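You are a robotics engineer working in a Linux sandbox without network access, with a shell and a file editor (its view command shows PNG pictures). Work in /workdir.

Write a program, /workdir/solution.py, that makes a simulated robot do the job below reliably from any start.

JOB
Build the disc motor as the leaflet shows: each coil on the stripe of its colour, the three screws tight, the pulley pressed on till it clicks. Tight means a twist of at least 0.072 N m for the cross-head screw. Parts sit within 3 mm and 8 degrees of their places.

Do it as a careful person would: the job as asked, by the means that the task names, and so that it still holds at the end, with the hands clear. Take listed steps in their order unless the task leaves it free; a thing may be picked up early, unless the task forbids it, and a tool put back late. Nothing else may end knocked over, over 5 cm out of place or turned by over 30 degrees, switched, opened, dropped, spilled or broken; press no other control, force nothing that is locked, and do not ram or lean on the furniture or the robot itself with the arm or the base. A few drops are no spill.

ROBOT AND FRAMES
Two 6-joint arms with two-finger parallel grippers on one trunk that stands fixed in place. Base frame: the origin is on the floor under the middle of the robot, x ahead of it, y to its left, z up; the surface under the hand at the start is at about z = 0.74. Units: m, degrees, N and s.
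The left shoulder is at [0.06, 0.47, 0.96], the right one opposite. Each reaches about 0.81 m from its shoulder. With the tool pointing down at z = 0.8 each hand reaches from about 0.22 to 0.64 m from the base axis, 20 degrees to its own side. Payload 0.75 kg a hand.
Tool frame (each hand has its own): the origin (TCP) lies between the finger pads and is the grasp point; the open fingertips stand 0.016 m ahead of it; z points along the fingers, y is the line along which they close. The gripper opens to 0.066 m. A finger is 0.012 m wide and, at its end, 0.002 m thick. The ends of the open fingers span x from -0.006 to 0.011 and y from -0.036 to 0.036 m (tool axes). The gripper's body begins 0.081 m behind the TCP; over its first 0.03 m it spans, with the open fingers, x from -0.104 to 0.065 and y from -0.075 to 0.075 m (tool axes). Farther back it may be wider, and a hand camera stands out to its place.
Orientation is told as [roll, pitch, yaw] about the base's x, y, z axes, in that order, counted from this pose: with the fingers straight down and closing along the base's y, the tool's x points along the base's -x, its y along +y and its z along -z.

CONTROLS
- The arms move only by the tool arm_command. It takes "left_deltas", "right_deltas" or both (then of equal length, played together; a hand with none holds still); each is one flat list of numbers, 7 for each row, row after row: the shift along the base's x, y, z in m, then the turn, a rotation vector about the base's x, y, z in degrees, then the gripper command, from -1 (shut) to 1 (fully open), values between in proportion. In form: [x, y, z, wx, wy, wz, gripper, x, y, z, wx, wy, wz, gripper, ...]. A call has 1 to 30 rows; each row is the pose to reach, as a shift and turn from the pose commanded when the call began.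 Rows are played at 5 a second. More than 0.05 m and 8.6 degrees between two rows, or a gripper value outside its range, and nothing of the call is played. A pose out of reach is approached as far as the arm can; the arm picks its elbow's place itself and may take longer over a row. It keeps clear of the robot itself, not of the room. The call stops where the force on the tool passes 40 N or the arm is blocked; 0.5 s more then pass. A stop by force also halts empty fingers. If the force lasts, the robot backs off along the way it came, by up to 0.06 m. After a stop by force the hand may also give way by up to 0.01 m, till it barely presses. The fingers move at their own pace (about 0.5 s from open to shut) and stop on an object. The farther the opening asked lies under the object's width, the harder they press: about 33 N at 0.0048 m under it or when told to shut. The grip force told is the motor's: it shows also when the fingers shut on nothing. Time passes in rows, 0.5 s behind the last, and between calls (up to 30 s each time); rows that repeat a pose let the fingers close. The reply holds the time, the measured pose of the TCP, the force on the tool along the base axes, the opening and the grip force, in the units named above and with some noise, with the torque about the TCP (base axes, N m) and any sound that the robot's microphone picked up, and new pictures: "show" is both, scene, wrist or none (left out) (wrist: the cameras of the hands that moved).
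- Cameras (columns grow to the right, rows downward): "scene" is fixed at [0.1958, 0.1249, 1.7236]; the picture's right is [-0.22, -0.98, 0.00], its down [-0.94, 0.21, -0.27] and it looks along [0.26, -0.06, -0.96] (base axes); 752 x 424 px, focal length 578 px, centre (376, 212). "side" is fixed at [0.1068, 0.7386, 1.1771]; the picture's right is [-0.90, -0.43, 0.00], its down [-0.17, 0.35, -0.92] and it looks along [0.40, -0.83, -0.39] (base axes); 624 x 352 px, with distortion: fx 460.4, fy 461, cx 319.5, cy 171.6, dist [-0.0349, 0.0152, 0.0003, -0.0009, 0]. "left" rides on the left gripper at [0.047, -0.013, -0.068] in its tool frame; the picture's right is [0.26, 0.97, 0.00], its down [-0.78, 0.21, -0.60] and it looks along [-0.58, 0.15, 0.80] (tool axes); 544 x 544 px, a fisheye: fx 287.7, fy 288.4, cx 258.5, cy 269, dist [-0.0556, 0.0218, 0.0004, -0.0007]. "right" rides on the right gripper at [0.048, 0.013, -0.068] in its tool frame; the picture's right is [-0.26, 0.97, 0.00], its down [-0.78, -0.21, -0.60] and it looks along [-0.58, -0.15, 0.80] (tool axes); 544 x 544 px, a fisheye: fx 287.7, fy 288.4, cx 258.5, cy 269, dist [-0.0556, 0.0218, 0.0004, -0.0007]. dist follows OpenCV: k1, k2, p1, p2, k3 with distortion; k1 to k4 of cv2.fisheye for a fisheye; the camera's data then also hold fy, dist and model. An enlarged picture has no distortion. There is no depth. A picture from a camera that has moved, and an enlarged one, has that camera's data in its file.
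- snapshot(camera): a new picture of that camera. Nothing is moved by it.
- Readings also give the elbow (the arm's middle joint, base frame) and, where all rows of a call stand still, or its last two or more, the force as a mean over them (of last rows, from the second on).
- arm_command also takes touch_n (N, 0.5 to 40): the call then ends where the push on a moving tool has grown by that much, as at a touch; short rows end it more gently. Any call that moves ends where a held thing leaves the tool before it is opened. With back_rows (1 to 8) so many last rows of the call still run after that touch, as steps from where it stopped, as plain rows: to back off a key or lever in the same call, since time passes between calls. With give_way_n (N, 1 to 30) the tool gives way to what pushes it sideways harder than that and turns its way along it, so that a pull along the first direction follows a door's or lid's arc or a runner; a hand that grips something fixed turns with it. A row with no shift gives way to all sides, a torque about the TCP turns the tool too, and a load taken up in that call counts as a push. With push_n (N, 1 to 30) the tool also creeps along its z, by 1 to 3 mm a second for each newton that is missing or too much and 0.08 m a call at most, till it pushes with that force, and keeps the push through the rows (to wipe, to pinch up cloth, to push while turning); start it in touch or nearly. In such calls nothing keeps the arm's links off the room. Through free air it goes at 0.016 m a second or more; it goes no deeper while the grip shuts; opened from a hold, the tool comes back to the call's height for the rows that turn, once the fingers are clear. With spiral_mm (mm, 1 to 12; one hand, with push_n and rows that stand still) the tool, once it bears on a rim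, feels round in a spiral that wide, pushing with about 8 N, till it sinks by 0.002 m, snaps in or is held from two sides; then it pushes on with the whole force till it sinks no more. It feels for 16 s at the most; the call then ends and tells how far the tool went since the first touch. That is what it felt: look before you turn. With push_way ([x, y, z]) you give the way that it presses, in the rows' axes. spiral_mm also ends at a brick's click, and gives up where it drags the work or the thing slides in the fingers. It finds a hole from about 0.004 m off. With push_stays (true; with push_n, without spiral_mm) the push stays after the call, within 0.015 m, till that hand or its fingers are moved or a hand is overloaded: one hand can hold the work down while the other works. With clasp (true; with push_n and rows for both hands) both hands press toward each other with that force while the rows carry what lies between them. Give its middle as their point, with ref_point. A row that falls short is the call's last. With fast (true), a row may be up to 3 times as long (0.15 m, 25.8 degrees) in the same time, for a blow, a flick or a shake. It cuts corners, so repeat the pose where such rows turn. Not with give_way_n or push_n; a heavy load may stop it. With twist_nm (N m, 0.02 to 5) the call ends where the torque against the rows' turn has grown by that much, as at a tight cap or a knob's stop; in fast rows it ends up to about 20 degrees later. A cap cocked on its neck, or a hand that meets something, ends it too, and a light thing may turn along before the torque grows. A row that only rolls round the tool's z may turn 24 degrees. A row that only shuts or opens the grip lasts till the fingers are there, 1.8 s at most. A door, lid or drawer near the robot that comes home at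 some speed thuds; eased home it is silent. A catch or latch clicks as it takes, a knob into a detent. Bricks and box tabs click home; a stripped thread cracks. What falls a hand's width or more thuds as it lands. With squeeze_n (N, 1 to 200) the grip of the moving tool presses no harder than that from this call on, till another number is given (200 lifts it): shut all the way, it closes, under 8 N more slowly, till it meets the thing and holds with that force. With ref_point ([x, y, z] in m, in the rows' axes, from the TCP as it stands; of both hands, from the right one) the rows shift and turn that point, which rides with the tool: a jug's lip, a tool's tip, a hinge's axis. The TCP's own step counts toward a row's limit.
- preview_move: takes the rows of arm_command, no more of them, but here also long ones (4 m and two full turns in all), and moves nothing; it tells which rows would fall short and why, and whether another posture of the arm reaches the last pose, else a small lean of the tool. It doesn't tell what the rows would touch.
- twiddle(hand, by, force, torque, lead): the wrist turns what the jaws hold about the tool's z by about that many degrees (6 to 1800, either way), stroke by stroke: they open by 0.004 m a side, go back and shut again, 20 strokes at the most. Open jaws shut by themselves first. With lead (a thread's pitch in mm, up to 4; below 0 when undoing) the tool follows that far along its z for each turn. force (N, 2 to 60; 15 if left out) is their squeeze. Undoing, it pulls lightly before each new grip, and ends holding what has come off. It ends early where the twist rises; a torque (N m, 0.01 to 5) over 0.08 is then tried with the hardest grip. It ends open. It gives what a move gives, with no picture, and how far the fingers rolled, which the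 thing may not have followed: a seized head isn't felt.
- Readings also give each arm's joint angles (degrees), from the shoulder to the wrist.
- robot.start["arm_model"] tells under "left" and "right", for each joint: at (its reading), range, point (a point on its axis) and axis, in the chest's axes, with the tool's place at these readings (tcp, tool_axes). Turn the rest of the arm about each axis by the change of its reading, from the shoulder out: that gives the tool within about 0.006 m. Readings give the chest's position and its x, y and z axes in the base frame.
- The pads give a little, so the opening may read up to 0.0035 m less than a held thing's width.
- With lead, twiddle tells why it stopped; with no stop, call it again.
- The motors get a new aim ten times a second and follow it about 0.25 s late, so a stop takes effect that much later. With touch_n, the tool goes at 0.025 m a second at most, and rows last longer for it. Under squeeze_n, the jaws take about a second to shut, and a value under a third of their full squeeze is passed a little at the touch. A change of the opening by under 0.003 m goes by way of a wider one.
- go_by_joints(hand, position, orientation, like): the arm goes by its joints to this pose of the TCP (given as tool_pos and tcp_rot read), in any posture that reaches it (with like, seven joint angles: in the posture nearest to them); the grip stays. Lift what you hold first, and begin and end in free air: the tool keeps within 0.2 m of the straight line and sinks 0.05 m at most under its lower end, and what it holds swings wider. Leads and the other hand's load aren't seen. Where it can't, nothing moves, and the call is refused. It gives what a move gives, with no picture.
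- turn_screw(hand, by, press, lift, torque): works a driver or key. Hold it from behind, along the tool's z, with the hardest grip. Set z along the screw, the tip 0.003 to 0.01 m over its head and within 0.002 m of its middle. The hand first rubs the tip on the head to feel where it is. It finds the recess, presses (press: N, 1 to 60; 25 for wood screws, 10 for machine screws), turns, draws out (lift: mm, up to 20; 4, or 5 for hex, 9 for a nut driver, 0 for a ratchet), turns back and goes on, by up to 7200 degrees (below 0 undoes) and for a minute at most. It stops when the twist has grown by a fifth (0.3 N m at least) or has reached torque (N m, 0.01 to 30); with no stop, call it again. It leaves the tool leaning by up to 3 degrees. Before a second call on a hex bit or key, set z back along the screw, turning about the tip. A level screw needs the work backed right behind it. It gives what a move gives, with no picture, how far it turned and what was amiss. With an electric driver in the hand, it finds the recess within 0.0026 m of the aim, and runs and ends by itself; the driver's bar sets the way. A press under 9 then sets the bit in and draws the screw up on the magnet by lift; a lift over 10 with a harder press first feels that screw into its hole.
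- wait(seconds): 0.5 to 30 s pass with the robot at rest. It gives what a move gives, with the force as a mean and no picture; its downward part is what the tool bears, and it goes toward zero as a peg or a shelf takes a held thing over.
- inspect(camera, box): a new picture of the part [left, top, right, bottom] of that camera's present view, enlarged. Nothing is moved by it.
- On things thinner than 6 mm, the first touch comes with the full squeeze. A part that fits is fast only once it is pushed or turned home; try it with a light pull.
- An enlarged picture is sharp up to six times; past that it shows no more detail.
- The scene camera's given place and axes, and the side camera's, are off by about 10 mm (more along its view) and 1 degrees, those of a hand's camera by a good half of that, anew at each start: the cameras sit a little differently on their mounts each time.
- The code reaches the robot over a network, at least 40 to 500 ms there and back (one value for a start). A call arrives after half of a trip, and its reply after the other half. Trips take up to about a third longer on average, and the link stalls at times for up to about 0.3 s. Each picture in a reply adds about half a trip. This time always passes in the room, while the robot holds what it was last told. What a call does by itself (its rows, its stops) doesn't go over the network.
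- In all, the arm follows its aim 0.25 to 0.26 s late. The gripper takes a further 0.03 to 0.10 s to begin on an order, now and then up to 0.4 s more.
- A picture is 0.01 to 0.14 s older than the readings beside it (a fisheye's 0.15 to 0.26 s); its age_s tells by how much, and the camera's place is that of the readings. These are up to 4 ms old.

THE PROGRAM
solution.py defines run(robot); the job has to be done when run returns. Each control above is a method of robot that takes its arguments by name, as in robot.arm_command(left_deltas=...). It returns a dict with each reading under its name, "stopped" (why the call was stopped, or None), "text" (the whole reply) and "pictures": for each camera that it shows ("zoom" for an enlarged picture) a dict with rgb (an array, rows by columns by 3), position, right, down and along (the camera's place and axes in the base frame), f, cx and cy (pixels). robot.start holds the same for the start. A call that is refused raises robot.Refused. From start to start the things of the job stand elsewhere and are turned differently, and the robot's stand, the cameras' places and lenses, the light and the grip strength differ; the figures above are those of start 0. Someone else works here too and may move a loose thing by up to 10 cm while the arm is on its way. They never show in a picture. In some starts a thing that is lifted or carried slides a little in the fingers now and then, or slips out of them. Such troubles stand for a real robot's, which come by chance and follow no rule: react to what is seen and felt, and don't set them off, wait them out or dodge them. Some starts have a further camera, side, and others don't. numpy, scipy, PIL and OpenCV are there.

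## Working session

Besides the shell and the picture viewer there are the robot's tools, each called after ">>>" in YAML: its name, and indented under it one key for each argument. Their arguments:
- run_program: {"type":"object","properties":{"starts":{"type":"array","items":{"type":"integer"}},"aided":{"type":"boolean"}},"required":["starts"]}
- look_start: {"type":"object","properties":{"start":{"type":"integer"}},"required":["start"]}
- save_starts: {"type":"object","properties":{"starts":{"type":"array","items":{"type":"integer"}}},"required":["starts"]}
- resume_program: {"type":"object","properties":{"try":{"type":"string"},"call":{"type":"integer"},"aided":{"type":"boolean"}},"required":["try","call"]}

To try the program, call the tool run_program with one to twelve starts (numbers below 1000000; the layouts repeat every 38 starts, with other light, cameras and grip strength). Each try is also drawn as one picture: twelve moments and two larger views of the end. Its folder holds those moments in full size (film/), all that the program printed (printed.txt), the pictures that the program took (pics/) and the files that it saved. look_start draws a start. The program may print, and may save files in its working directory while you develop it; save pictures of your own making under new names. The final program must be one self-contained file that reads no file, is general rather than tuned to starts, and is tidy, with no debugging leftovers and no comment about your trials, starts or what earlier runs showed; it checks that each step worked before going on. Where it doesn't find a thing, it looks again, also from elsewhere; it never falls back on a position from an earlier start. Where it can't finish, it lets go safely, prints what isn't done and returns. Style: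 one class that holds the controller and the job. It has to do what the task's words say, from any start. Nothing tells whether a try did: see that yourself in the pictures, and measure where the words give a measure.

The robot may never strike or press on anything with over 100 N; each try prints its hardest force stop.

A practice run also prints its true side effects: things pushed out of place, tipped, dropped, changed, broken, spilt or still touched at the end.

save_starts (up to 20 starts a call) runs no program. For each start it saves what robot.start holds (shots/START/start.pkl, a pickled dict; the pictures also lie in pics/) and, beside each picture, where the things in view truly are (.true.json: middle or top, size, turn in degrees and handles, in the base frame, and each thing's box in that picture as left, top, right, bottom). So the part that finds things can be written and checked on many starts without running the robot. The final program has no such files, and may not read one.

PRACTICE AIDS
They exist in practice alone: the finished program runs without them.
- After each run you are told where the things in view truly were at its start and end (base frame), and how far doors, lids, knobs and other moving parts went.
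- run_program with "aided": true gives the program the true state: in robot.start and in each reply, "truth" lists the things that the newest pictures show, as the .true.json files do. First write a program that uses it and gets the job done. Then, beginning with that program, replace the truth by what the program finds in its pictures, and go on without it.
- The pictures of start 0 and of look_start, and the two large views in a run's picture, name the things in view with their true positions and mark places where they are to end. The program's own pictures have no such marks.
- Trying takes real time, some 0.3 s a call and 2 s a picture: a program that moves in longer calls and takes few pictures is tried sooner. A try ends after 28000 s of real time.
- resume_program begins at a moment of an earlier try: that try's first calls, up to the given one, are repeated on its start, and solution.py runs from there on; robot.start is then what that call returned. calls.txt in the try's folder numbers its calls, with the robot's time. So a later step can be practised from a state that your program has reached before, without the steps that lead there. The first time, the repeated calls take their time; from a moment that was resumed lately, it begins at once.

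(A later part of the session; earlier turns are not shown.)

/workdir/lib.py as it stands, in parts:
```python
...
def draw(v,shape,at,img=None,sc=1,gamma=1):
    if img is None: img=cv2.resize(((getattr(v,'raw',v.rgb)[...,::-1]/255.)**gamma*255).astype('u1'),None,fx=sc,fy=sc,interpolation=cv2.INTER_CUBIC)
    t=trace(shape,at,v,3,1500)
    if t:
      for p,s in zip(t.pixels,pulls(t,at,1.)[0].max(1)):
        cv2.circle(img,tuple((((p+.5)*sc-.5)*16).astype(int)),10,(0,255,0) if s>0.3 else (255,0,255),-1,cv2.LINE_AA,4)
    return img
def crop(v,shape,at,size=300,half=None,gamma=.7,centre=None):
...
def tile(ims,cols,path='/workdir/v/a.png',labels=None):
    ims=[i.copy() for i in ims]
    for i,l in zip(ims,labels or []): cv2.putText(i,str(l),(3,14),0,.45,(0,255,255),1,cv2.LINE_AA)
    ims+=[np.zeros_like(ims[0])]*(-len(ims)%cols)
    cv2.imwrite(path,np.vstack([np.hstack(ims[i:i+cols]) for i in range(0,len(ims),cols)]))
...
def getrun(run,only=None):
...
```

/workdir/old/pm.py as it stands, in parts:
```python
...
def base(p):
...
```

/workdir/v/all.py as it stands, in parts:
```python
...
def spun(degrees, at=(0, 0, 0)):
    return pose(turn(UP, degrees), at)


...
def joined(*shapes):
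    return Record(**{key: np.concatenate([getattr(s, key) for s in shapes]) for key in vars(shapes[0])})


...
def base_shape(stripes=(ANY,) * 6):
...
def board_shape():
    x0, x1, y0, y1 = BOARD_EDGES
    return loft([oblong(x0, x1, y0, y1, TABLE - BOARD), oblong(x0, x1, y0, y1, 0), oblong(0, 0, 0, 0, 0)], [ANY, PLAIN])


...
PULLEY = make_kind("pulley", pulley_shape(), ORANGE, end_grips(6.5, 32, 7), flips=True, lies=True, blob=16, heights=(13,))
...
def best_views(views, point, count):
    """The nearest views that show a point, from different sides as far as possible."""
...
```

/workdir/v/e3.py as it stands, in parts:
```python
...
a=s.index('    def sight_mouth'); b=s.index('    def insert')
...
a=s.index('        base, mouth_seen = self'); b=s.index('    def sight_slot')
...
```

```bash
cd /workdir; head -45 runs/038_start60/notes.txt | cut -c1-150; cat > v/z6.py <<'E'
exec(open('/workdir/lib.py').read())
L=getrun('038_start60',range(0,12)); print(L.base.round(2),[ (v.n,v.hand,v.white) for v in L.views])
ims=[draw(v,joined(base_shape(),board_shape()),L.base) for v in L.views[:2]]
L=getrun('038_start55',range(0,56)); p=np.array([392,-207,757.]); V=best_views(L.views,p,2); print([a.white for a in L.arms])
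for v in V: ims.append(crop(v,PULLEY.shape,spun(0,p),544,half=70,gamma=1))
tile(ims,2)
E
python3 v/z6.py
```

```text
7 t8 fingers right 0.77 480 [ 2.23 -2.98  4.24]
8 t8 fingers left 0.78 476 [ 0.55 -0.31 -6.8 ]
8 t8 base right 0.72 432 [   7.09   17.17   -3.04    0.9     2.04 -122.26]
8 t8 base left 0.75 295 [ 0.12  0.09 10.58 -2.12  0.53  0.15]
13 t19 fingers left 0.78 424 [ 0.48 -0.45 -0.36]
13 t19 base left 0.21 338 [-0.01 12.75  4.77  3.7  -2.78  4.03]
16 t26 fingers left 0.88 373 [-1.23  3.06  1.08]
16 t26 base left 0.19 326 [ 4.34  4.73 -1.42  0.53 -3.83  1.91]
19 t31 fingers left 0.82 477 [ 0.13 -0.13 -0.44]
19 t31 base left 0.18 398 [ 1.06  5.54 -5.66  1.96 -1.3   3.25]
23 t40 base left 0.74 420 [10.76 11.84 -1.4  -0.63 -0.59  0.75]
26 t44 base left 0.72 277 [-1.05  0.77 -3.2  -0.52  0.28  0.03]
29 t47 base left 0.82 68 [-1.41  4.72  4.41  0.7  -1.37  1.44]
32 t51 base left 0.75 410 [ 0.15 -4.43 -1.63 -0.69  0.7  -0.64]
32 t51 base left 0.73 296 [-0.88  1.79  1.44 -0.39  0.09  0.21]
32 t51 base left 0.75 345 [ 0.58  0.1   0.09 -0.04  0.09  0.29]
32 t51 base left 0.71 338 [-0.7  -0.26  0.14 -0.28  0.1   0.1 ]
32 t51 base left 0.75 405 [-0.46  0.1  -0.97  0.07  0.15  0.09]
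32 t51 base left 0.75 417 [-0.23 -0.19 -0.11 -0.09  0.07 -0.  ]
32 t51 base left 0.71 280 [ 0.23 -0.36 -0.34 -0.42 -0.03 -0.1 ]
32 t51 base left 0.82 67 [-1.04  4.19  4.01  0.47 -1.6   1.35]
32 t51 base left 0.76 412 [ 0.43 -3.66 -2.09 -0.72  0.58 -0.43]
37 t63 fingers right 0.9 456 [ 0.51 -0.28  1.09]
37 t63 base right 0.78 431 [-7.45 -2.38  2.43 -0.16  0.51 -0.94]
40 t70 fingers right 0.86 328 [-0.37 -0.01  0.16]
40 t70 base right 0.79 403 [-3.37 -0.25  0.02 -0.13  1.9   1.04]
43 t76 fingers right 0.76 480 [ 0.37  0.28 -0.13]
43 t76 base right 0.77 443 [ 0.02  0.16  0.43 -0.27  0.59  0.64]
46 t81 base right 0.78 436 [6.81 6.87 7.77 0.07 0.3  0.84]
49 t84 base right 0.73 214 [-1.23 -0.73 -2.37 -0.26  0.26  0.05]
52 t88 base right 0.71 312 [ 7.9  -3.54  5.25 -0.3  -0.66 -0.03]
55 t92 base right 0.55 151 [ 7.2  17.94  0.41 12.04 12.78  3.17]
55 t92 base right 0.72 427 [-7.05 -4.7  -5.92 -0.88 -0.24 -0.01]
55 t92 base right 0.78 431 [-0.06  0.34 -0.07 -0.02 -0.57 -0.06]
55 t92 base right 0.79 403 [ 0.46 -0.27 -0.23  0.09 -0.58 -0.08]
55 t92 base right 0.77 444 [ 0.06 -0.34 -0.21  0.12 -0.66 -0.06]
55 t92 base right 0.78 438 [ 0.85  0.31  0.38  0.05 -0.87  0.06]
55 t92 base right 0.74 211 [ 0.25 -0.12 -0.04  0.56 -0.71 -0.05]
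55 t92 base right 0.71 314 [ 0.48  0.11  1.13  0.21 -0.76 -0.07]
55 t92 base right 0.59 56 [ 0.16 -2.22  2.34  1.85 -2.68  2.17]
55 t92 found rotor [ 90. 416.  21.] [0.32 0.67 0.67]
55 t92 found plate [-112. -189.    9.] [-0. -0. -1.]
55 t92 found bearing [ 238. -223.   -6.] [-0.  0.  1.]
55 t92 found pulley [-75. 215.   8.] [-0.  0.  1.]
55 t92 found red coil [ 66. 143.  10.] [0. 0. 1.]
[[  -0.49   -0.87    0.    466.47]
 [   0.87   -0.49    0.   -232.46]
 [   0.      0.      1.    749.  ]
 [   0.      0.      0.      1.  ]] [(7, 'right', array([110., 110., 110.])), (8, 'left', array([110., 110., 110.]))]
[array([179.55, 181.65, 170.49], dtype=float32), array([168.35, 165.63, 151.82], dtype=float32)]
```

View /workdir/v/a.png

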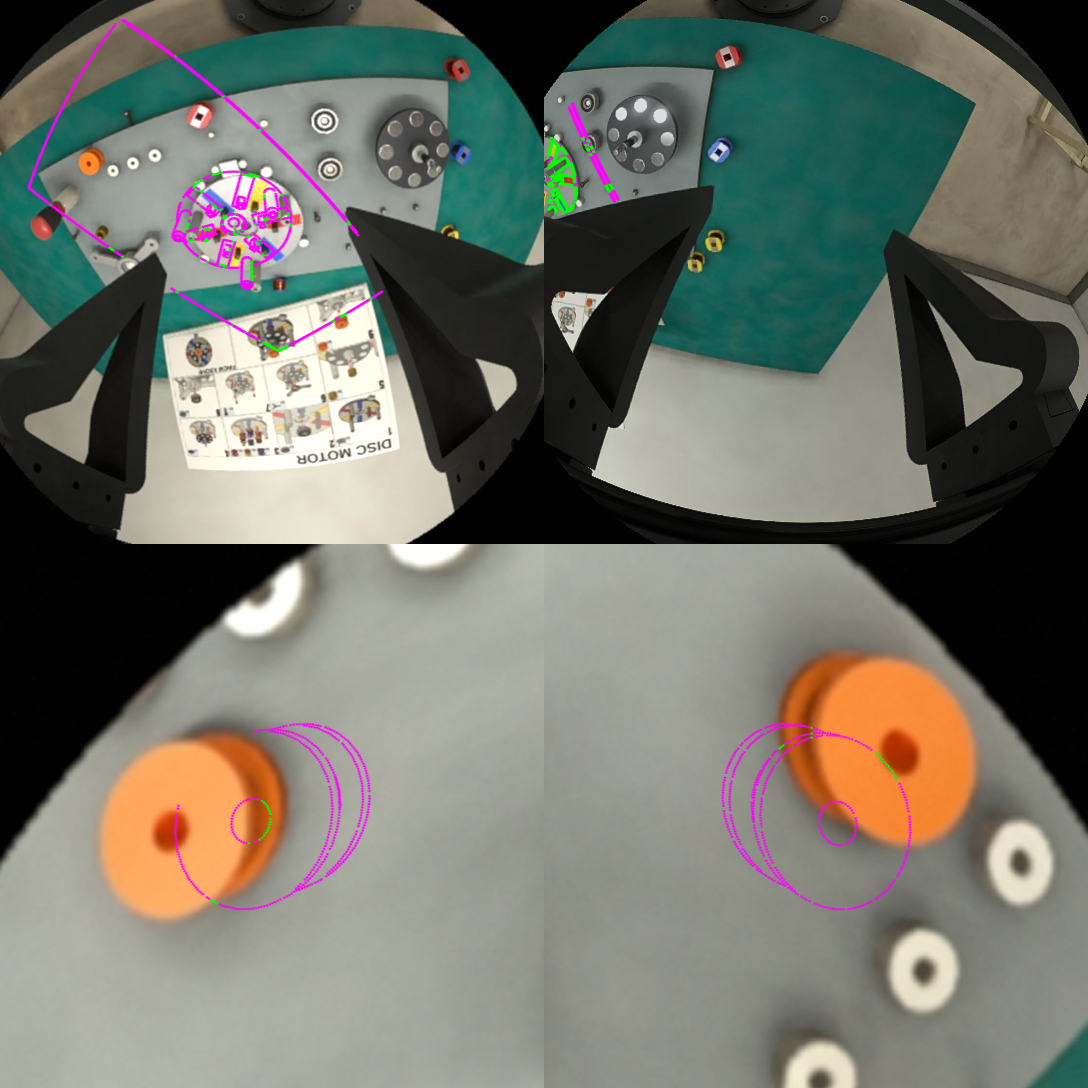

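```bash
cd /workdir; awk '/PLAN rotor/{f=1} f' runs/038_start58/notes.txt | grep -e PLAN -e examine -e SETB -e found -e ' gap' -e ' in ' -e SOUND -e 'at grip' -e fan | cut -c1-200 | head -100; grep found runs/038_start58/notes.txt | head -17 | grep -e sleeve -e screw
```

```text
415 t771 PLAN rotor right 4.7 [-91. 215.  38.] tilt 0 w 7.6 [ 63. -21.  35.  -4.  39.   5.] [ 37. -43.  75.  37.  32. -65.] the rotor
418 t776 examine 2 rotor right 0.84 214 [ 0.5  -0.06  0.7 ] [-0. -0.  1.]
422 t782  at grip [ 0.59 -0.67 -0.94] [-0.58 -0.23 -0.24]
423 t783  gap 6.9 7.6 33.6
424 t785  gap 6.9 7.6
437 t808  in 0.15 0.7 1.66
442 t816 PLAN sleeve right 22.64 [117.  25.   1.] tilt 55 w 18 [ 36. -12.  28.  13.  45.   7.] [  -1.  -22.   58.   48.   76. -127.] [  75. -260.   10.]
445 t852 examine 2 sleeve right 0.58 163 [ 2.2   1.04 -1.78] [0.72 0.2  0.67]
445 t852 examine 0.8 sleeve right 0.63 189 [ 2.45  0.87 -0.77] [0.65 0.15 0.74]
445 t852 examine 4.5 sleeve right 0.57 162 [ 2.19  1.06 -1.63] [0.71 0.19 0.68]
445 t852 SETBACK RuntimeError('no grip is found for the sleeve') 
451 t892 found sleeve [116.  22.   8.] [ 0.19 -0.98  0.  ]
451 t892 PLAN sleeve right 29.77 [116.  22.   8.] tilt 89 w 18 [ 28. -11.  34.  53.  47.  69.] [ 25. -35.  73.  24.  32. -53.] [  75. -120.    9.]
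454 t902 examine 2 sleeve right 0.52 194 [ 3.11 -0.38 -0.36] [ 0.42 -0.91  0.  ]
454 t902 examine 0.8 sleeve right 0.51 195 [ 3.22 -0.42 -0.32] [ 0.44 -0.9   0.  ]
454 t902 examine 4.5 sleeve right 0.5 194 [ 3.26  0.11 -1.65] [ 0.4  -0.92  0.  ]
454 t902 SETBACK RuntimeError('no grip is found for the sleeve') 
461 t948 found sleeve [119.  26.  -1.] [0.85 0.08 0.53]
461 t948 PLAN sleeve right 47.43 [119.  26.  -1.] tilt 58 w 18 [ 32. -14.  37.  33.  37.  -7.] [  -1.  -22.   58.   48.   76. -127.] [  75. -260.   10.]
464 t957 examine 2 sleeve right 0.75 162 [1.09 0.45 2.69] [0.64 0.14 0.76]
464 t957 PLAN sleeve right 28.34 [120.  26.   2.] tilt 40 w 18 [ 38. -11.  27.   1.  45.  16.] [ 69. -24.  59. -35.  85. 141.] [-145.  -40.    9.]
467 t966 examine 2 sleeve right 0.4 60 [ 0.76  0.41 -0.72] [0.68 0.07 0.73]
467 t966 examine 0.8 sleeve right 0.43 81 [ 1.13  0.38 -1.4 ] [0.7  0.06 0.71]
467 t966 examine 4.5 sleeve right 0.43 80 [ 0.9   0.54 -1.18] [0.71 0.07 0.71]
470 t972  at grip [-0.46 -0.89  1.15] [ 0.15 -0.44 -0.42]
471 t973  gap 16.7 18 33.1
472 t976  gap 16.7 18
480 t995 PLAN sleeve right 0.49 [-145.  -40.    7.] tilt 0 w 18 [ 51. -46.  92.   9.  35. -48.] [ 45. -33.  52.  -1.  58.  -0.] the sleeve
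483 t1005 examine 2 sleeve right 0.75 235 [-0.75  4.45  0.45] [-0. -0.  1.]
484 t1008  at grip [ 0.58 -0.24  0.31] [ 0.09 -0.19 -0.24]
485 t1009  gap 16.6 18 33.1
486 t1011  gap 16.6 18
499 t1027  in 10.52 0.54 3.34
504 t1034 PLAN plate right 0.07 [  25. -190.   14.] tilt 0 w 15.8 [ 22. -45.  86.   3.  42. -41.] [ 43. -36.  59.   0.  60. -18.] the plate
507 t1040 examine 2 plate right 0.69 196 [-1.28 -0.19  0.04] [-0. -0.  1.]
508 t1043  at grip [-0.39  0.27  0.05] [-0.04  0.19  0.21]
509 t1044  gap 15.2 15.8 32.6
510 t1046  gap 15.2 15.8
528 t1069 PLAN screw right 0.02 [-188. -146.    0.] tilt 0 w 9.2 [ 49. -56. 111.  -1.  32.   7.] [ 43. -39.  61.  -1.  65.  -2.] the screw at 240 degrees
531 t1085 examine 2 screw right 0.81 157 [-0.46  0.26  0.75] [-0. -0.  1.]
532 t1088  at grip [ 0.22 -0.45  0.66] [-0.2   0.06  0.22]
533 t1089  gap 7.6 9.2 33.1
534 t1091  gap 7.6 9.2
544 t1104  in 7.38 0.98 1.89
549 t1110 PLAN screw right 1.02 [-178.  -87.    1.] tilt 0 w 9.2 [  46.  -51.  102.   22.   37. -102.] [ 51. -33.  51.  -3.  54.   7.] the screw at 120 degrees
552 t1123 examine 2 screw right 0.89 167 [-0.78 -0.26  0.32] [-0.  0.  1.]
554 t1127  at grip [ 0.26 -0.01 -0.01] [-0.23 -0.09 -0.06]
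555 t1128  gap 7.8 9.2 32.8
556 t1130  gap 7.8 9.2
570 t1151  in 6.84 0.3 1.11
575 t1158 PLAN screw right 6.55 [106.  -6.  10.] tilt 0 w 9.2 [ 27. -15.  38.  42.  52.  97.] [ 32. -34.  64.  44.  36. 106.] the screw at 0 degrees
578 t1169 examine 2 screw right 0.2 158 [ 1.33 -4.64  0.2 ] [-0. -0.  1.]
578 t1169 examine 0.8 screw right 0.24 154 [-3.98 -9.43 -0.14] [-0. -0.  1.]
578 t1169 examine 3.0 screw right 0.24 157 [ -3.1    1.16 -17.66] [-0.53 -0.49  0.7 ]
585 t1186 found screw [ 96. -12.   2.] [-0.87 -0.43  0.23]
585 t1186 SETBACK RuntimeError('no grip is found for the screw') 
591 t1228 found screw [ 96. -12.   2.] [-0.88 -0.42  0.22]
591 t1228 PLAN screw right 34.3 [ 96. -12.   2.] tilt 77 w 9.2 [ 29. -27.  68.  70.  24.  96.] [ 36. -37.  65.  25.  30. -43.] the screw at 0 degrees
594 t1263 examine 2 screw right 0.64 158 [-0.87 -1.92  2.12] [-0.89 -0.43  0.18]
594 t1263 examine 0.8 screw right 0.64 159 [-0.84 -1.7   1.73] [-0.89 -0.43  0.18]
594 t1263 examine 3.0 screw right 0.64 157 [-0.89 -1.93  2.13] [-0.88 -0.43  0.19]
599 t1271  at grip [ 3.98 -1.65  3.46] [ 0.84  1.66 -2.1 ]
600 t1272  gap 0.0 9.2 25.8
602 t1275 SETBACK RuntimeError('the fingers missed the screw') 
602 t1275 PLAN screw right 27.31 [ 95. -14.   4.] tilt 79 w 9.2 [ 29. -19.  44.  35.  49.  -7.] [ 24. -25.  62.  80.  55.  62.] the screw at 0 degrees
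605 t1302 examine 2 screw right -0.01 155 [ 0.46 -0.67  1.14] [-0.87 -0.49  0.01]
605 t1302 examine 0.8 screw right 0.02 158 [-0.16 10.25  2.5 ] [-0.87 -0.44  0.23]
605 t1302 examine 3.0 screw right 0.28 157 [0.71 3.7  5.88] [ 0. -0.  1.]
611 t1316 found screw [107.   7.   2.] [-0.85  0.47  0.22]
611 t1316 PLAN screw right 73.8 [107.   7.   2.] tilt 77 w 9.2 [ 33. -15.  35.  22.  48.  55.] [ 56. -41.  82.  -7.  49. 121.] [-145.  -40.    5.]
614 t1338 examine 2 screw right 0.67 158 [0.82 0.67 0.48] [-0.85  0.46  0.26]
614 t1338 examine 0.8 screw right 0.68 157 [0.84 0.69 0.43] [-0.85  0.46  0.26]
614 t1338 examine 3.0 screw right 0.68 157 [0.84 0.7  0.4 ] [-0.85  0.46  0.27]
619 t1346  at grip [2.53 0.63 4.29] [-0.32  0.54 -0.79]
620 t1347  gap 0.1 9.2 26.0
622 t1350 SETBACK RuntimeError('the fingers missed the screw') 
622 t1350 PLAN screw right 70.46 [107.   8.   3.] tilt 74 w 9.2 [ 34. -16.  36.  19.  46.  59.] [ 59. -40.  79. -12.  53. 126.] [-145.  -40.    5.]
625 t1369 examine 2 screw right 0.2 43 [-0.93  5.63  0.31] [-0.87  0.36  0.33]
625 t1369 examine 0.8 screw right 0.35 61 [0.78 6.67 0.71] [-0.88  0.39  0.26]
625 t1369 examine 3.0 screw right 0.35 65 [ 2.28  6.62 -0.51] [-0.84  0.45  0.3 ]
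631 t1385 found screw [118.  14.  -2.] [-0.43  0.75  0.5 ]
631 t1385 SETBACK RuntimeError('no grip is found for the screw') 
637 t1427 found screw [120.  16.  -7.] [-0.31  0.94  0.12]
637 t1427 SETBACK RuntimeError('no grip is found for the screw') 
644 t1471 found screw [120.  16.  -6.] [-0.21  0.95  0.24]
644 t1471 PLAN screw right 98.08 [120.  16.  -6.] tilt 76 w 5 [ 29. -13.  39.  46.  40.  90.] [ 44. -44.  92.  29.  39.  82.] [-145.  -40.    5.]
647 t1508 examine 2 screw right 0.67 141 [ 0.04 -1.01  1.97] [-0.16  0.97  0.16]
647 t1508 examine 0.8 screw right 0.67 140 [ 0.07 -0.63  1.32] [-0.16  0.97  0.17]
647 t1508 examine 3.0 screw right 0.67 141 [ 0.06 -0.71  1.47] [-0.16  0.97  0.17]
652 t1515  at grip [ 4.98 -2.13  5.72] [-0.02 -0.73  0.01]
653 t1516  gap 0.0 5 23.1
655 t1519 SETBACK RuntimeError('the fingers missed the screw') 
655 t1519 PLAN screw right 102.91 [120.  15.  -5.] tilt 80 w 5 [ 31. -19.  51.  49.  25.  69.] [ 44. -44.  92.  29.  39.  82.] [-145.  -40.    5.]
658 t1535 examine 2 screw right -0.0 141 [-2.77  2.12 -0.6 ] [-0.24  0.96 -0.15]
658 t1535 examine 0.8 screw right 0.19 130 [-6.93  0.88  1.09] [-0.07  0.97  0.25]
658 t1535 examine 3.0 screw right 0.15 133 [-1.17 -3.82  8.13] [-0.96 -0.02 -0.26]
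665 t1554 found screw [142.   8.  -5.] [0.71 0.62 0.33]
665 t1554 PLAN screw right 63.78 [142.   8.  -5.] tilt 71 w 9.2 [ 31. -12.  32.  26.  38. 154.] [  2. -26.  54.  -1.  70.   3.] [  95. -380.   -4.]
668 t1576 examine 2 screw right 0.68 120 [-0.39 -0.76 -0.42] [0.75 0.64 0.17]
668 t1576 PLAN screw right 69.85 [142.   8.  -5.] tilt 79 w 9.2 [ 32. -13.  35.  27.  34. 156.] [  2. -22.  46.  -0.  78.   3.] [  95. -380.   -3.]
55 t92 found screwdriver [-115. -235.   48.] [-0.  0.  1.]
55 t92 found sleeve [117.  25.   1.] [0.83 0.06 0.56]
55 t92 found screw [-188. -146.    0.] [ 0. -0.  1.]
55 t92 found screw [-178.  -87.    1.] [ 0. -0.  1.]
55 t92 found screw [106.  -6.  10.] [-0.  0.  1.]
445 t852 SETBACK RuntimeError('no grip is found for the sleeve') 
```

```bash
cd /workdir; ls; wc -l src/*.py; cat mk.sh; cat src/f_find.py
```

```text
bp.pkl
bp2.pkl
cal006.pkl
dev.py
ed.py
fz.pkl
lay.py
lib.py
mk.sh
mont.py
old
pics
runs
sh.py
shots
solution.py
src
start0
v
x1.py
x10.py
x11.py
x12.py
x13.py
x14.py
x15.py
x16.py
x2.py
x3.py
x4.py
x5.py
x6.py
x7.py
x8.py
x9.py
xh.py
   108 src/a_geom.py
   294 src/b_view.py
   128 src/c_arm.py
   150 src/d_kit.py
    67 src/e_room.py
   120 src/e_set.py
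   245 src/f_find.py
   197 src/m_motion.py
   170 src/n_look.py
   129 src/o_plan.py
    81 src/p_take.py
   230 src/q_put.py
   216 src/r_finish.py
    66 src/s_job.py
     2 src/z_run.py
  2203 total
#!/bin/bash
# mk.sh experiment.py [resume state]  |  mk.sh final
cd /workdir
if [ "$1" = final ]; then cat src/[a-z]_*.py | grep -v '^ *self\.note(' > solution.py; else
{ cat src/[a-y]_*.py; if [ -n "$2" ]; then echo "RESUME='/workdir/runs/$2'"; else echo "RESUME=None"; fi; cat dev.py xh.py $1; } > solution.py; fi
python3 -c "import ast;ast.parse(open('solution.py').read())"
# ---------------------------------------------------------------------------------------------------- finding


def hidden_pixels(view, faces):
    mask = np.zeros(view.rgb.shape[:2], np.uint8)
    sizes = np.linalg.norm(faces - np.roll(faces, 1, 1), axis=2).max(1)
    for some, n in ((faces[sizes <= 30], 1), (faces[sizes > 30], 6)):
        share = np.arange(n)[:, None, None, None] / n
        rims = project(view, some * (1 - share) + np.roll(some, -1, 1) * share)
        for rim in rims.transpose(1, 2, 0, 3).reshape(-1, 3 * n, 2).round().astype(np.int32):
            cv2.fillPoly(mask, [rim], 255)
    return cv2.dilate(mask, np.ones((5, 5), np.uint8))


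def shown(view, points):
    """The pixels of an array of points, and whether they are in plain sight."""
    pixels = project(view, points)
    return pixels, in_frame(view, pixels) & (sample(hidden_pixels(view, view.screens), pixels) == 0)


def votes(views, measure, points):
    """The mean, over the views that show them, of a measure of the picture at an array of points."""
    total, weight = 0.0, 0.15
    for view in views:
        pixels, seen = shown(view, points)
        near = seen * np.minimum(250 / np.linalg.norm(points - view.at[:3, 3], axis=-1), 1.3) ** 2
        total, weight = total + near * sample(measure(view).astype(np.float32), pixels), weight + near
    return total / weight


def painted(*paints):
    return lambda view: np.max([suits(view.rgb / view.white, paint) for paint in paints], axis=0)


def rough_white(view):
    rgb = view.rgb[::4, ::4].reshape(-1, 3)
    return np.percentile(rgb[(rgb.min(1) > 0.55 * rgb.max(1)) & (rgb.max(1) > 60)], 35, axis=0)


def find_base(view):
    """Looks for the star of six stripes, and fits the base there."""
    x, y, k = np.arange(150, 800, 3.0), np.arange(-550, 550, 3.0), np.arange(-30, 31) * 3.0
    vivid = votes([view], painted(RED, YELLOW, BLUE), grid_of(x, y, BOARD + 12))
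    radius, way = np.hypot(k[:, None], k[None]), np.degrees(np.arctan2(k[None], k[:, None]))
    peaks = []
    for yaw in (0, 15, -30, -15):
        stripe = (abs(np.radians(wrap(way - yaw - 30, 60))) * radius < 8) & (radius > 30) & (radius < 72)
        match = cv2.filter2D(vivid, -1, stripe / stripe.sum() - (radius < 90) / (radius < 90).sum())
        for _ in range(2):
            i, j = np.unravel_index(match.argmax(), match.shape)
            peaks.append((match[i, j], x[i], y[j], yaw))
            cv2.circle(match, (int(j), int(i)), 12, 0, -1)
    guesses = [spun(yaw + more, (x, y, BOARD)) for _, x, y, yaw in sorted(peaks)[-4:] for more in (0, 60)]
    found = best_fit(base_shape(), guesses, [view], firmness(20, 5), (24, 14, 8, 4, 2), 300)
    x0, x1, y0, y1 = BOARD_EDGES
    inside = grid_of(np.linspace(x0, x1, 12), np.linspace(y0, y1, 24), 0)

    def greenness(at):
        return suits(sample(view.rgb, project(view, apply(at, inside))) / view.white, GREEN).mean()

    found.at = min((found.at @ spun(way) for way in POSTS), key=greenness)
    return found


def board_white(views, base):
    x0, x1, y0, y1 = BOARD_EDGES
    grid, colours = grid_of(np.arange(x0 + 10, x1 - 10, 8), np.arange(y0 + 10, y1 - 10, 8), 0), []
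    for view in views:
        pixels, seen = shown(view, apply(base, grid))
        colours.append(sample(view.rgb, pixels)[seen & (np.linalg.norm(grid, axis=-1) > 90)])
    return np.median(np.concatenate(colours), axis=0)


def read_stripes(views, base):
    """The colour of the stripe under each core."""
    points = np.array([apply(base @ spun(way), grid_of(np.arange(48, 70, 3), np.arange(-5, 6, 5), 12)).reshape(-1, 3)
                       for way in CORES])
    return tuple(np.array(list(COILS))[np.argmax([votes(views, painted(paint), points).mean(1) for paint in COILS], axis=0)])


def find_leaflet(views, base):
    """The middle of the leaflet's foot: the near edge of the big patch beyond the board that isn't table."""
    x, y = np.arange(BOARD_EDGES[1] + 4, 300, 2.0), np.arange(-450, 450, 2.0)
    patch = votes(views, lambda view: 1 - painted(GREEN)(view), apply(base, grid_of(x, y, TABLE - BOARD))) > 0.55
    patch = cv2.morphologyEx(patch.astype(np.uint8), cv2.MORPH_OPEN, np.ones((21, 21), np.uint8))
    y, foot = y[patch.any(0)], x[patch.argmax(0)[patch.any(0)]]
    if len(y) < 100:
        return None
    on = abs(y - np.median(y)) < 150
    for tolerance in (15, 6, 6):
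        line = np.polyfit(y[on], foot[on], 1)
        on = abs(np.polyval(line, y) - foot) < tolerance
    middle = (y[on].min() + y[on].max()) / 2
    return base @ spun(-math.degrees(math.atan(line[0])), (np.polyval(line, middle), middle, TABLE - BOARD))


def evidence(kind):
    """A measure of how much each pixel of a view looks like a part of this kind."""
    def dark_spots(view):
        light, green = view.rgb[..., 1], painted(GREEN)(view)
        disc = cv2.getStructuringElement(cv2.MORPH_ELLIPSE, (21, 21))
        darker = ramp(1 - light / (cv2.morphologyEx(light, cv2.MORPH_CLOSE, disc) + 1), 0.12, 0.4)
        return np.maximum(darker * (1 - green), cv2.morphologyEx(green, cv2.MORPH_BLACKHAT, disc))

    def edginess(view):
        grey = np.log(view.rgb[..., 0] + view.rgb[..., 1] + 30)
        return ramp(cv2.morphologyEx(grey, cv2.MORPH_GRADIENT, np.ones((5, 5), np.uint8)), 0.08, 0.3)

    def wound(view):
        flange = painted(kind.paint)(view)
        return np.maximum(flange, painted(WIRE)(view) * cv2.dilate(flange, np.ones((19, 19), np.uint8)))

    return dark_spots if kind is SCREW else edginess if kind.paint == ANY else wound if kind.paint in COILS else painted(kind.paint)


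def spots(views, base, kind, count, known):
    """The places, clear of the known faces, where the views best agree that something looks like a part of this kind."""
    corner, size, measure = np.array([-230, -440]), kind.blob, evidence(kind)
    points = apply(base, grid_of(np.arange(corner[0], 290, 2), np.arange(corner[1], 500, 2), 0))
    points[..., 2] = ground(base, points)
    layers = [votes(views, measure, points + UP * height) for height in kind.heights]
    weight, out = np.max([cv2.GaussianBlur(layer, (0, 0), size / 3.3) - cv2.GaussianBlur(layer, (0, 0), size * 0.7)
                          for layer in layers], axis=0), []
    if kind.paint == ANY:
        for face in ((apply(inv(base), known)[..., :2] - corner) / 2).round().astype(np.int32):
            cv2.polylines(cv2.fillPoly(weight, [face[:, ::-1].copy()], 0), [face[:, ::-1].copy()], True, 0, 4)
    least = max(0.03, 0.25 * weight.max())
    while len(out) < count and weight.max() > least:
        i, j = np.unravel_index(weight.argmax(), weight.shape)
        out.append(points[i, j])
        cv2.circle(weight, (int(j), int(i)), int(size * 0.85), 0, -1)
    return out


def attitudes(kind):
    """The ways in which a part may be turned when it rests somewhere: upright, leaning, lying or upside down."""
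    leans = [(0, 0)] + [(kind.lean, way) for way in range(0, 360, 60)]
    if kind.lies:
        leans += [(82.5, way) for way in range(0, 360, 30)] if kind is SCREW else [(90, way) for way in range(0, 180, 30)]
    leans += [(180, 0)] * (kind is SCREW or kind is PLATE)
    return [turn(polar(1, way), tilt) @ turn(UP, spin) for tilt, way in leans for spin in kind.spins[::1 + (tilt == 90)]]


def best_views(views, point, count):
    """The nearest views that show a point, from different sides as far as possible."""
    left = [view for view in views if in_frame(view, project(view, point), 14) and unhidden(view.screens, view.at[:3, 3], point[None])[0]]
    chosen = []
    while left and len(chosen) < count:
        def merit(view):
            apart = min([angle(view.at[:3, 3] - point, other.at[:3, 3] - point) for other in chosen] + [25])
            return view.focal[0] / np.linalg.norm(view.at[:3, 3] - point) * (apart + 15)
        chosen.append(left.pop(int(np.argmax([merit(view) for view in left]))))
    return chosen


def near_view(view, point, radius):
    """The view with only those screens that may hide something within a radius of a point."""
    sight = point - view.at[:3, 3]
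    corners = view.screens - view.at[:3, 3]
    middle, size = corners.mean(1), np.linalg.norm(corners - corners.mean(1, keepdims=True), axis=2).max(1, initial=0)
    return view_with(view, screens=view.screens[np.linalg.norm(np.cross(middle, unit(sight)), axis=1) < radius + size])


def strip_support(at, views):
    """How well the views bear out that a coil has its pale strip on top, along its x, and nothing like it below."""
    support, weight = 0.0, 0.3
    for view, side in product(views, (1, -1)):
        facing = unit(view.at[:3, 3] - at[:3, 3]) @ at[:3, 2] * side
        points = apply(at, grid_of(np.array([-8.5, 0, 8.5]), np.array([-8.5, 0, 8.5]), 9.3 * side)).reshape(9, 3)[[1, 7, 3, 5]]
        if facing > 0.2 and unhidden(view.screens, view.at[:3, 3], points).all():
            rgb = sample(view.rgb, project(view, points[None]))[0] / view.white
            hues = (rgb - rgb.mean(1, keepdims=True)) / (rgb.max(1, keepdims=True) + 0.05)
            vivid = np.maximum(hues @ unit(hues.sum(0)), 0)
            paler = 1 - vivid[:2].sum() / (vivid[2:].sum() + 0.02)
            support += facing * (np.clip(paler, -0.5, 0.4) - 0.15 if side > 0 else 0.15 - min(abs(paler), 0.4))
            weight += facing
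    return support / weight


def rests_flat(at):
    return abs(at[2, 2]) > 0.99999 or abs(at[2, 2]) < 1e-4


def recognise(views, kind, guesses, reach, older=()):
    """The pose, within reach of one of the guesses, in which a part of this kind best explains the views. A guess that
    stands or lies flat keeps its height and its tilt, and is the likelier for it."""
    views = [near_view(view, np.mean([guess[:3, 3] for guess in guesses], axis=0), kind.radius + 20) for view in views]

    def firm(at):
        if not rests_flat(at):
            return firmness(reach + 1, 15)
        if abs(at[2, 2]) > 0.5:
            return firmness((reach + 1, reach + 1, 0.6), (0.25, 0.25, 2 if kind is DRIVER else 15))
        return firmness((reach + 1, reach + 1, 0.6), (15, 0.25, 15), np.c_[at[:3, 2], np.cross(UP, at[:3, 2]), UP])

    def merit(one):
        colours = one.score if kind.paint == ANY else np.mean([likeness(kind.shape, one.at, view) for view in views])
        return (one.score + colours) / 2 - 0.05 * (not rests_flat(one.prior))

    found = best_fit(kind.shape, guesses, views, firm, np.geomspace(1.3 * reach + 1.5, 1.5, 6), 160, merit)
    if kind.paint in COILS and found.score > kind.sure:
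        at = flattened(found.at) if rests_flat(found.prior) else found.at
        ways = [best_fit(kind.shape, [at @ pose(turn(X, flip) @ turn(UP, spin))], views, firm, (2.5, 1.5), 120, merit)
                for flip in (0, 180) for spin in (0, 90)]
        found = max(ways, key=lambda way: way.score + strip_support(way.at, views + list(older)))
    found.at = right_way_up(kind, flattened(found.at) if rests_flat(found.prior) else found.at)
    return found


def find_parts(views, base, kind, count, known, taken):
    """Up to count poses of parts of a kind: in their holders, or wherever the views show one. Known are the faces of all
    else that stands about, and taken the poses of the parts of this kind that are accounted for."""
    finds, masked = [], [view_with(view, screens=np.r_[view.screens, known]) for view in views]
    places = [[base @ home @ spun(spin) for spin in kind.spins] for home in kind.homes]
    for stage in range(2):
        finds += [recognise(best_views(masked, guesses[0][:3, 3] + UP * min(kind.top, 8), 3), kind, guesses, min(kind.blob / 2, 12))
                  for guesses in places]
        poses = []
        for found in sorted(finds, key=lambda found: -found.score):
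            if found.score > kind.sure and all(np.linalg.norm(found.at[:3, 3] - at[:3, 3]) > 1.3 * kind.blob for at in poses + taken):
                poses.append(found.at)
        if len(poses) >= count or stage:
            return poses[:count]
        places = [[resting(base, kind, rot, point) for rot in attitudes(kind)] for point in spots(masked, base, kind, 2 * count + 1, known)]


def cross_angle(view, at):
    """By how many degrees, of 90, the cross in a screw's head is turned in the room, and how clearly that shows."""
    wedges, view, ways, scores = cross_shape(), near_view(view, apply(at, UP * 9), 4), np.arange(-45, 45, 1.5), []
    for way in ways:
        head = pose(swing(UP, at[:3, 2]), at[:3, 3]) @ spun(way)
        eye = apply(inv(head), view.at[:3, 3])
        edge, share = outline(wedges, eye, 0.15)
        along = wedges.ends[edge, 1] - wedges.ends[edge, 0]
        points = wedges.ends[edge, 0] + share[:, None] * along
        across = 0.18 * unit(np.cross(along, eye - points))
        shade = np.log(sample(view.rgb, project(view, apply(head, [points + across, points - across]))).mean(2) + 8)
        mouth = points + (eye - points) * (SCREW.top - points[:, 2:]) / (eye[2] - points[:, 2:])
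        seen = (np.hypot(*mouth.T[:2]) < 2.6) & unhidden(np.r_[wedges.faces, apply(inv(head), view.screens)], eye, points, 0.1)
        steps = abs(shade[0] - shade[1])[seen]
        scores.append((steps / (steps + 0.15)).sum() / max(len(steps), 60))
    best = np.argmax(scores)
    return ways[best], scores[best] - np.max(scores, where=abs(wrap(ways - ways[best], 90)) > 15, initial=0)
```

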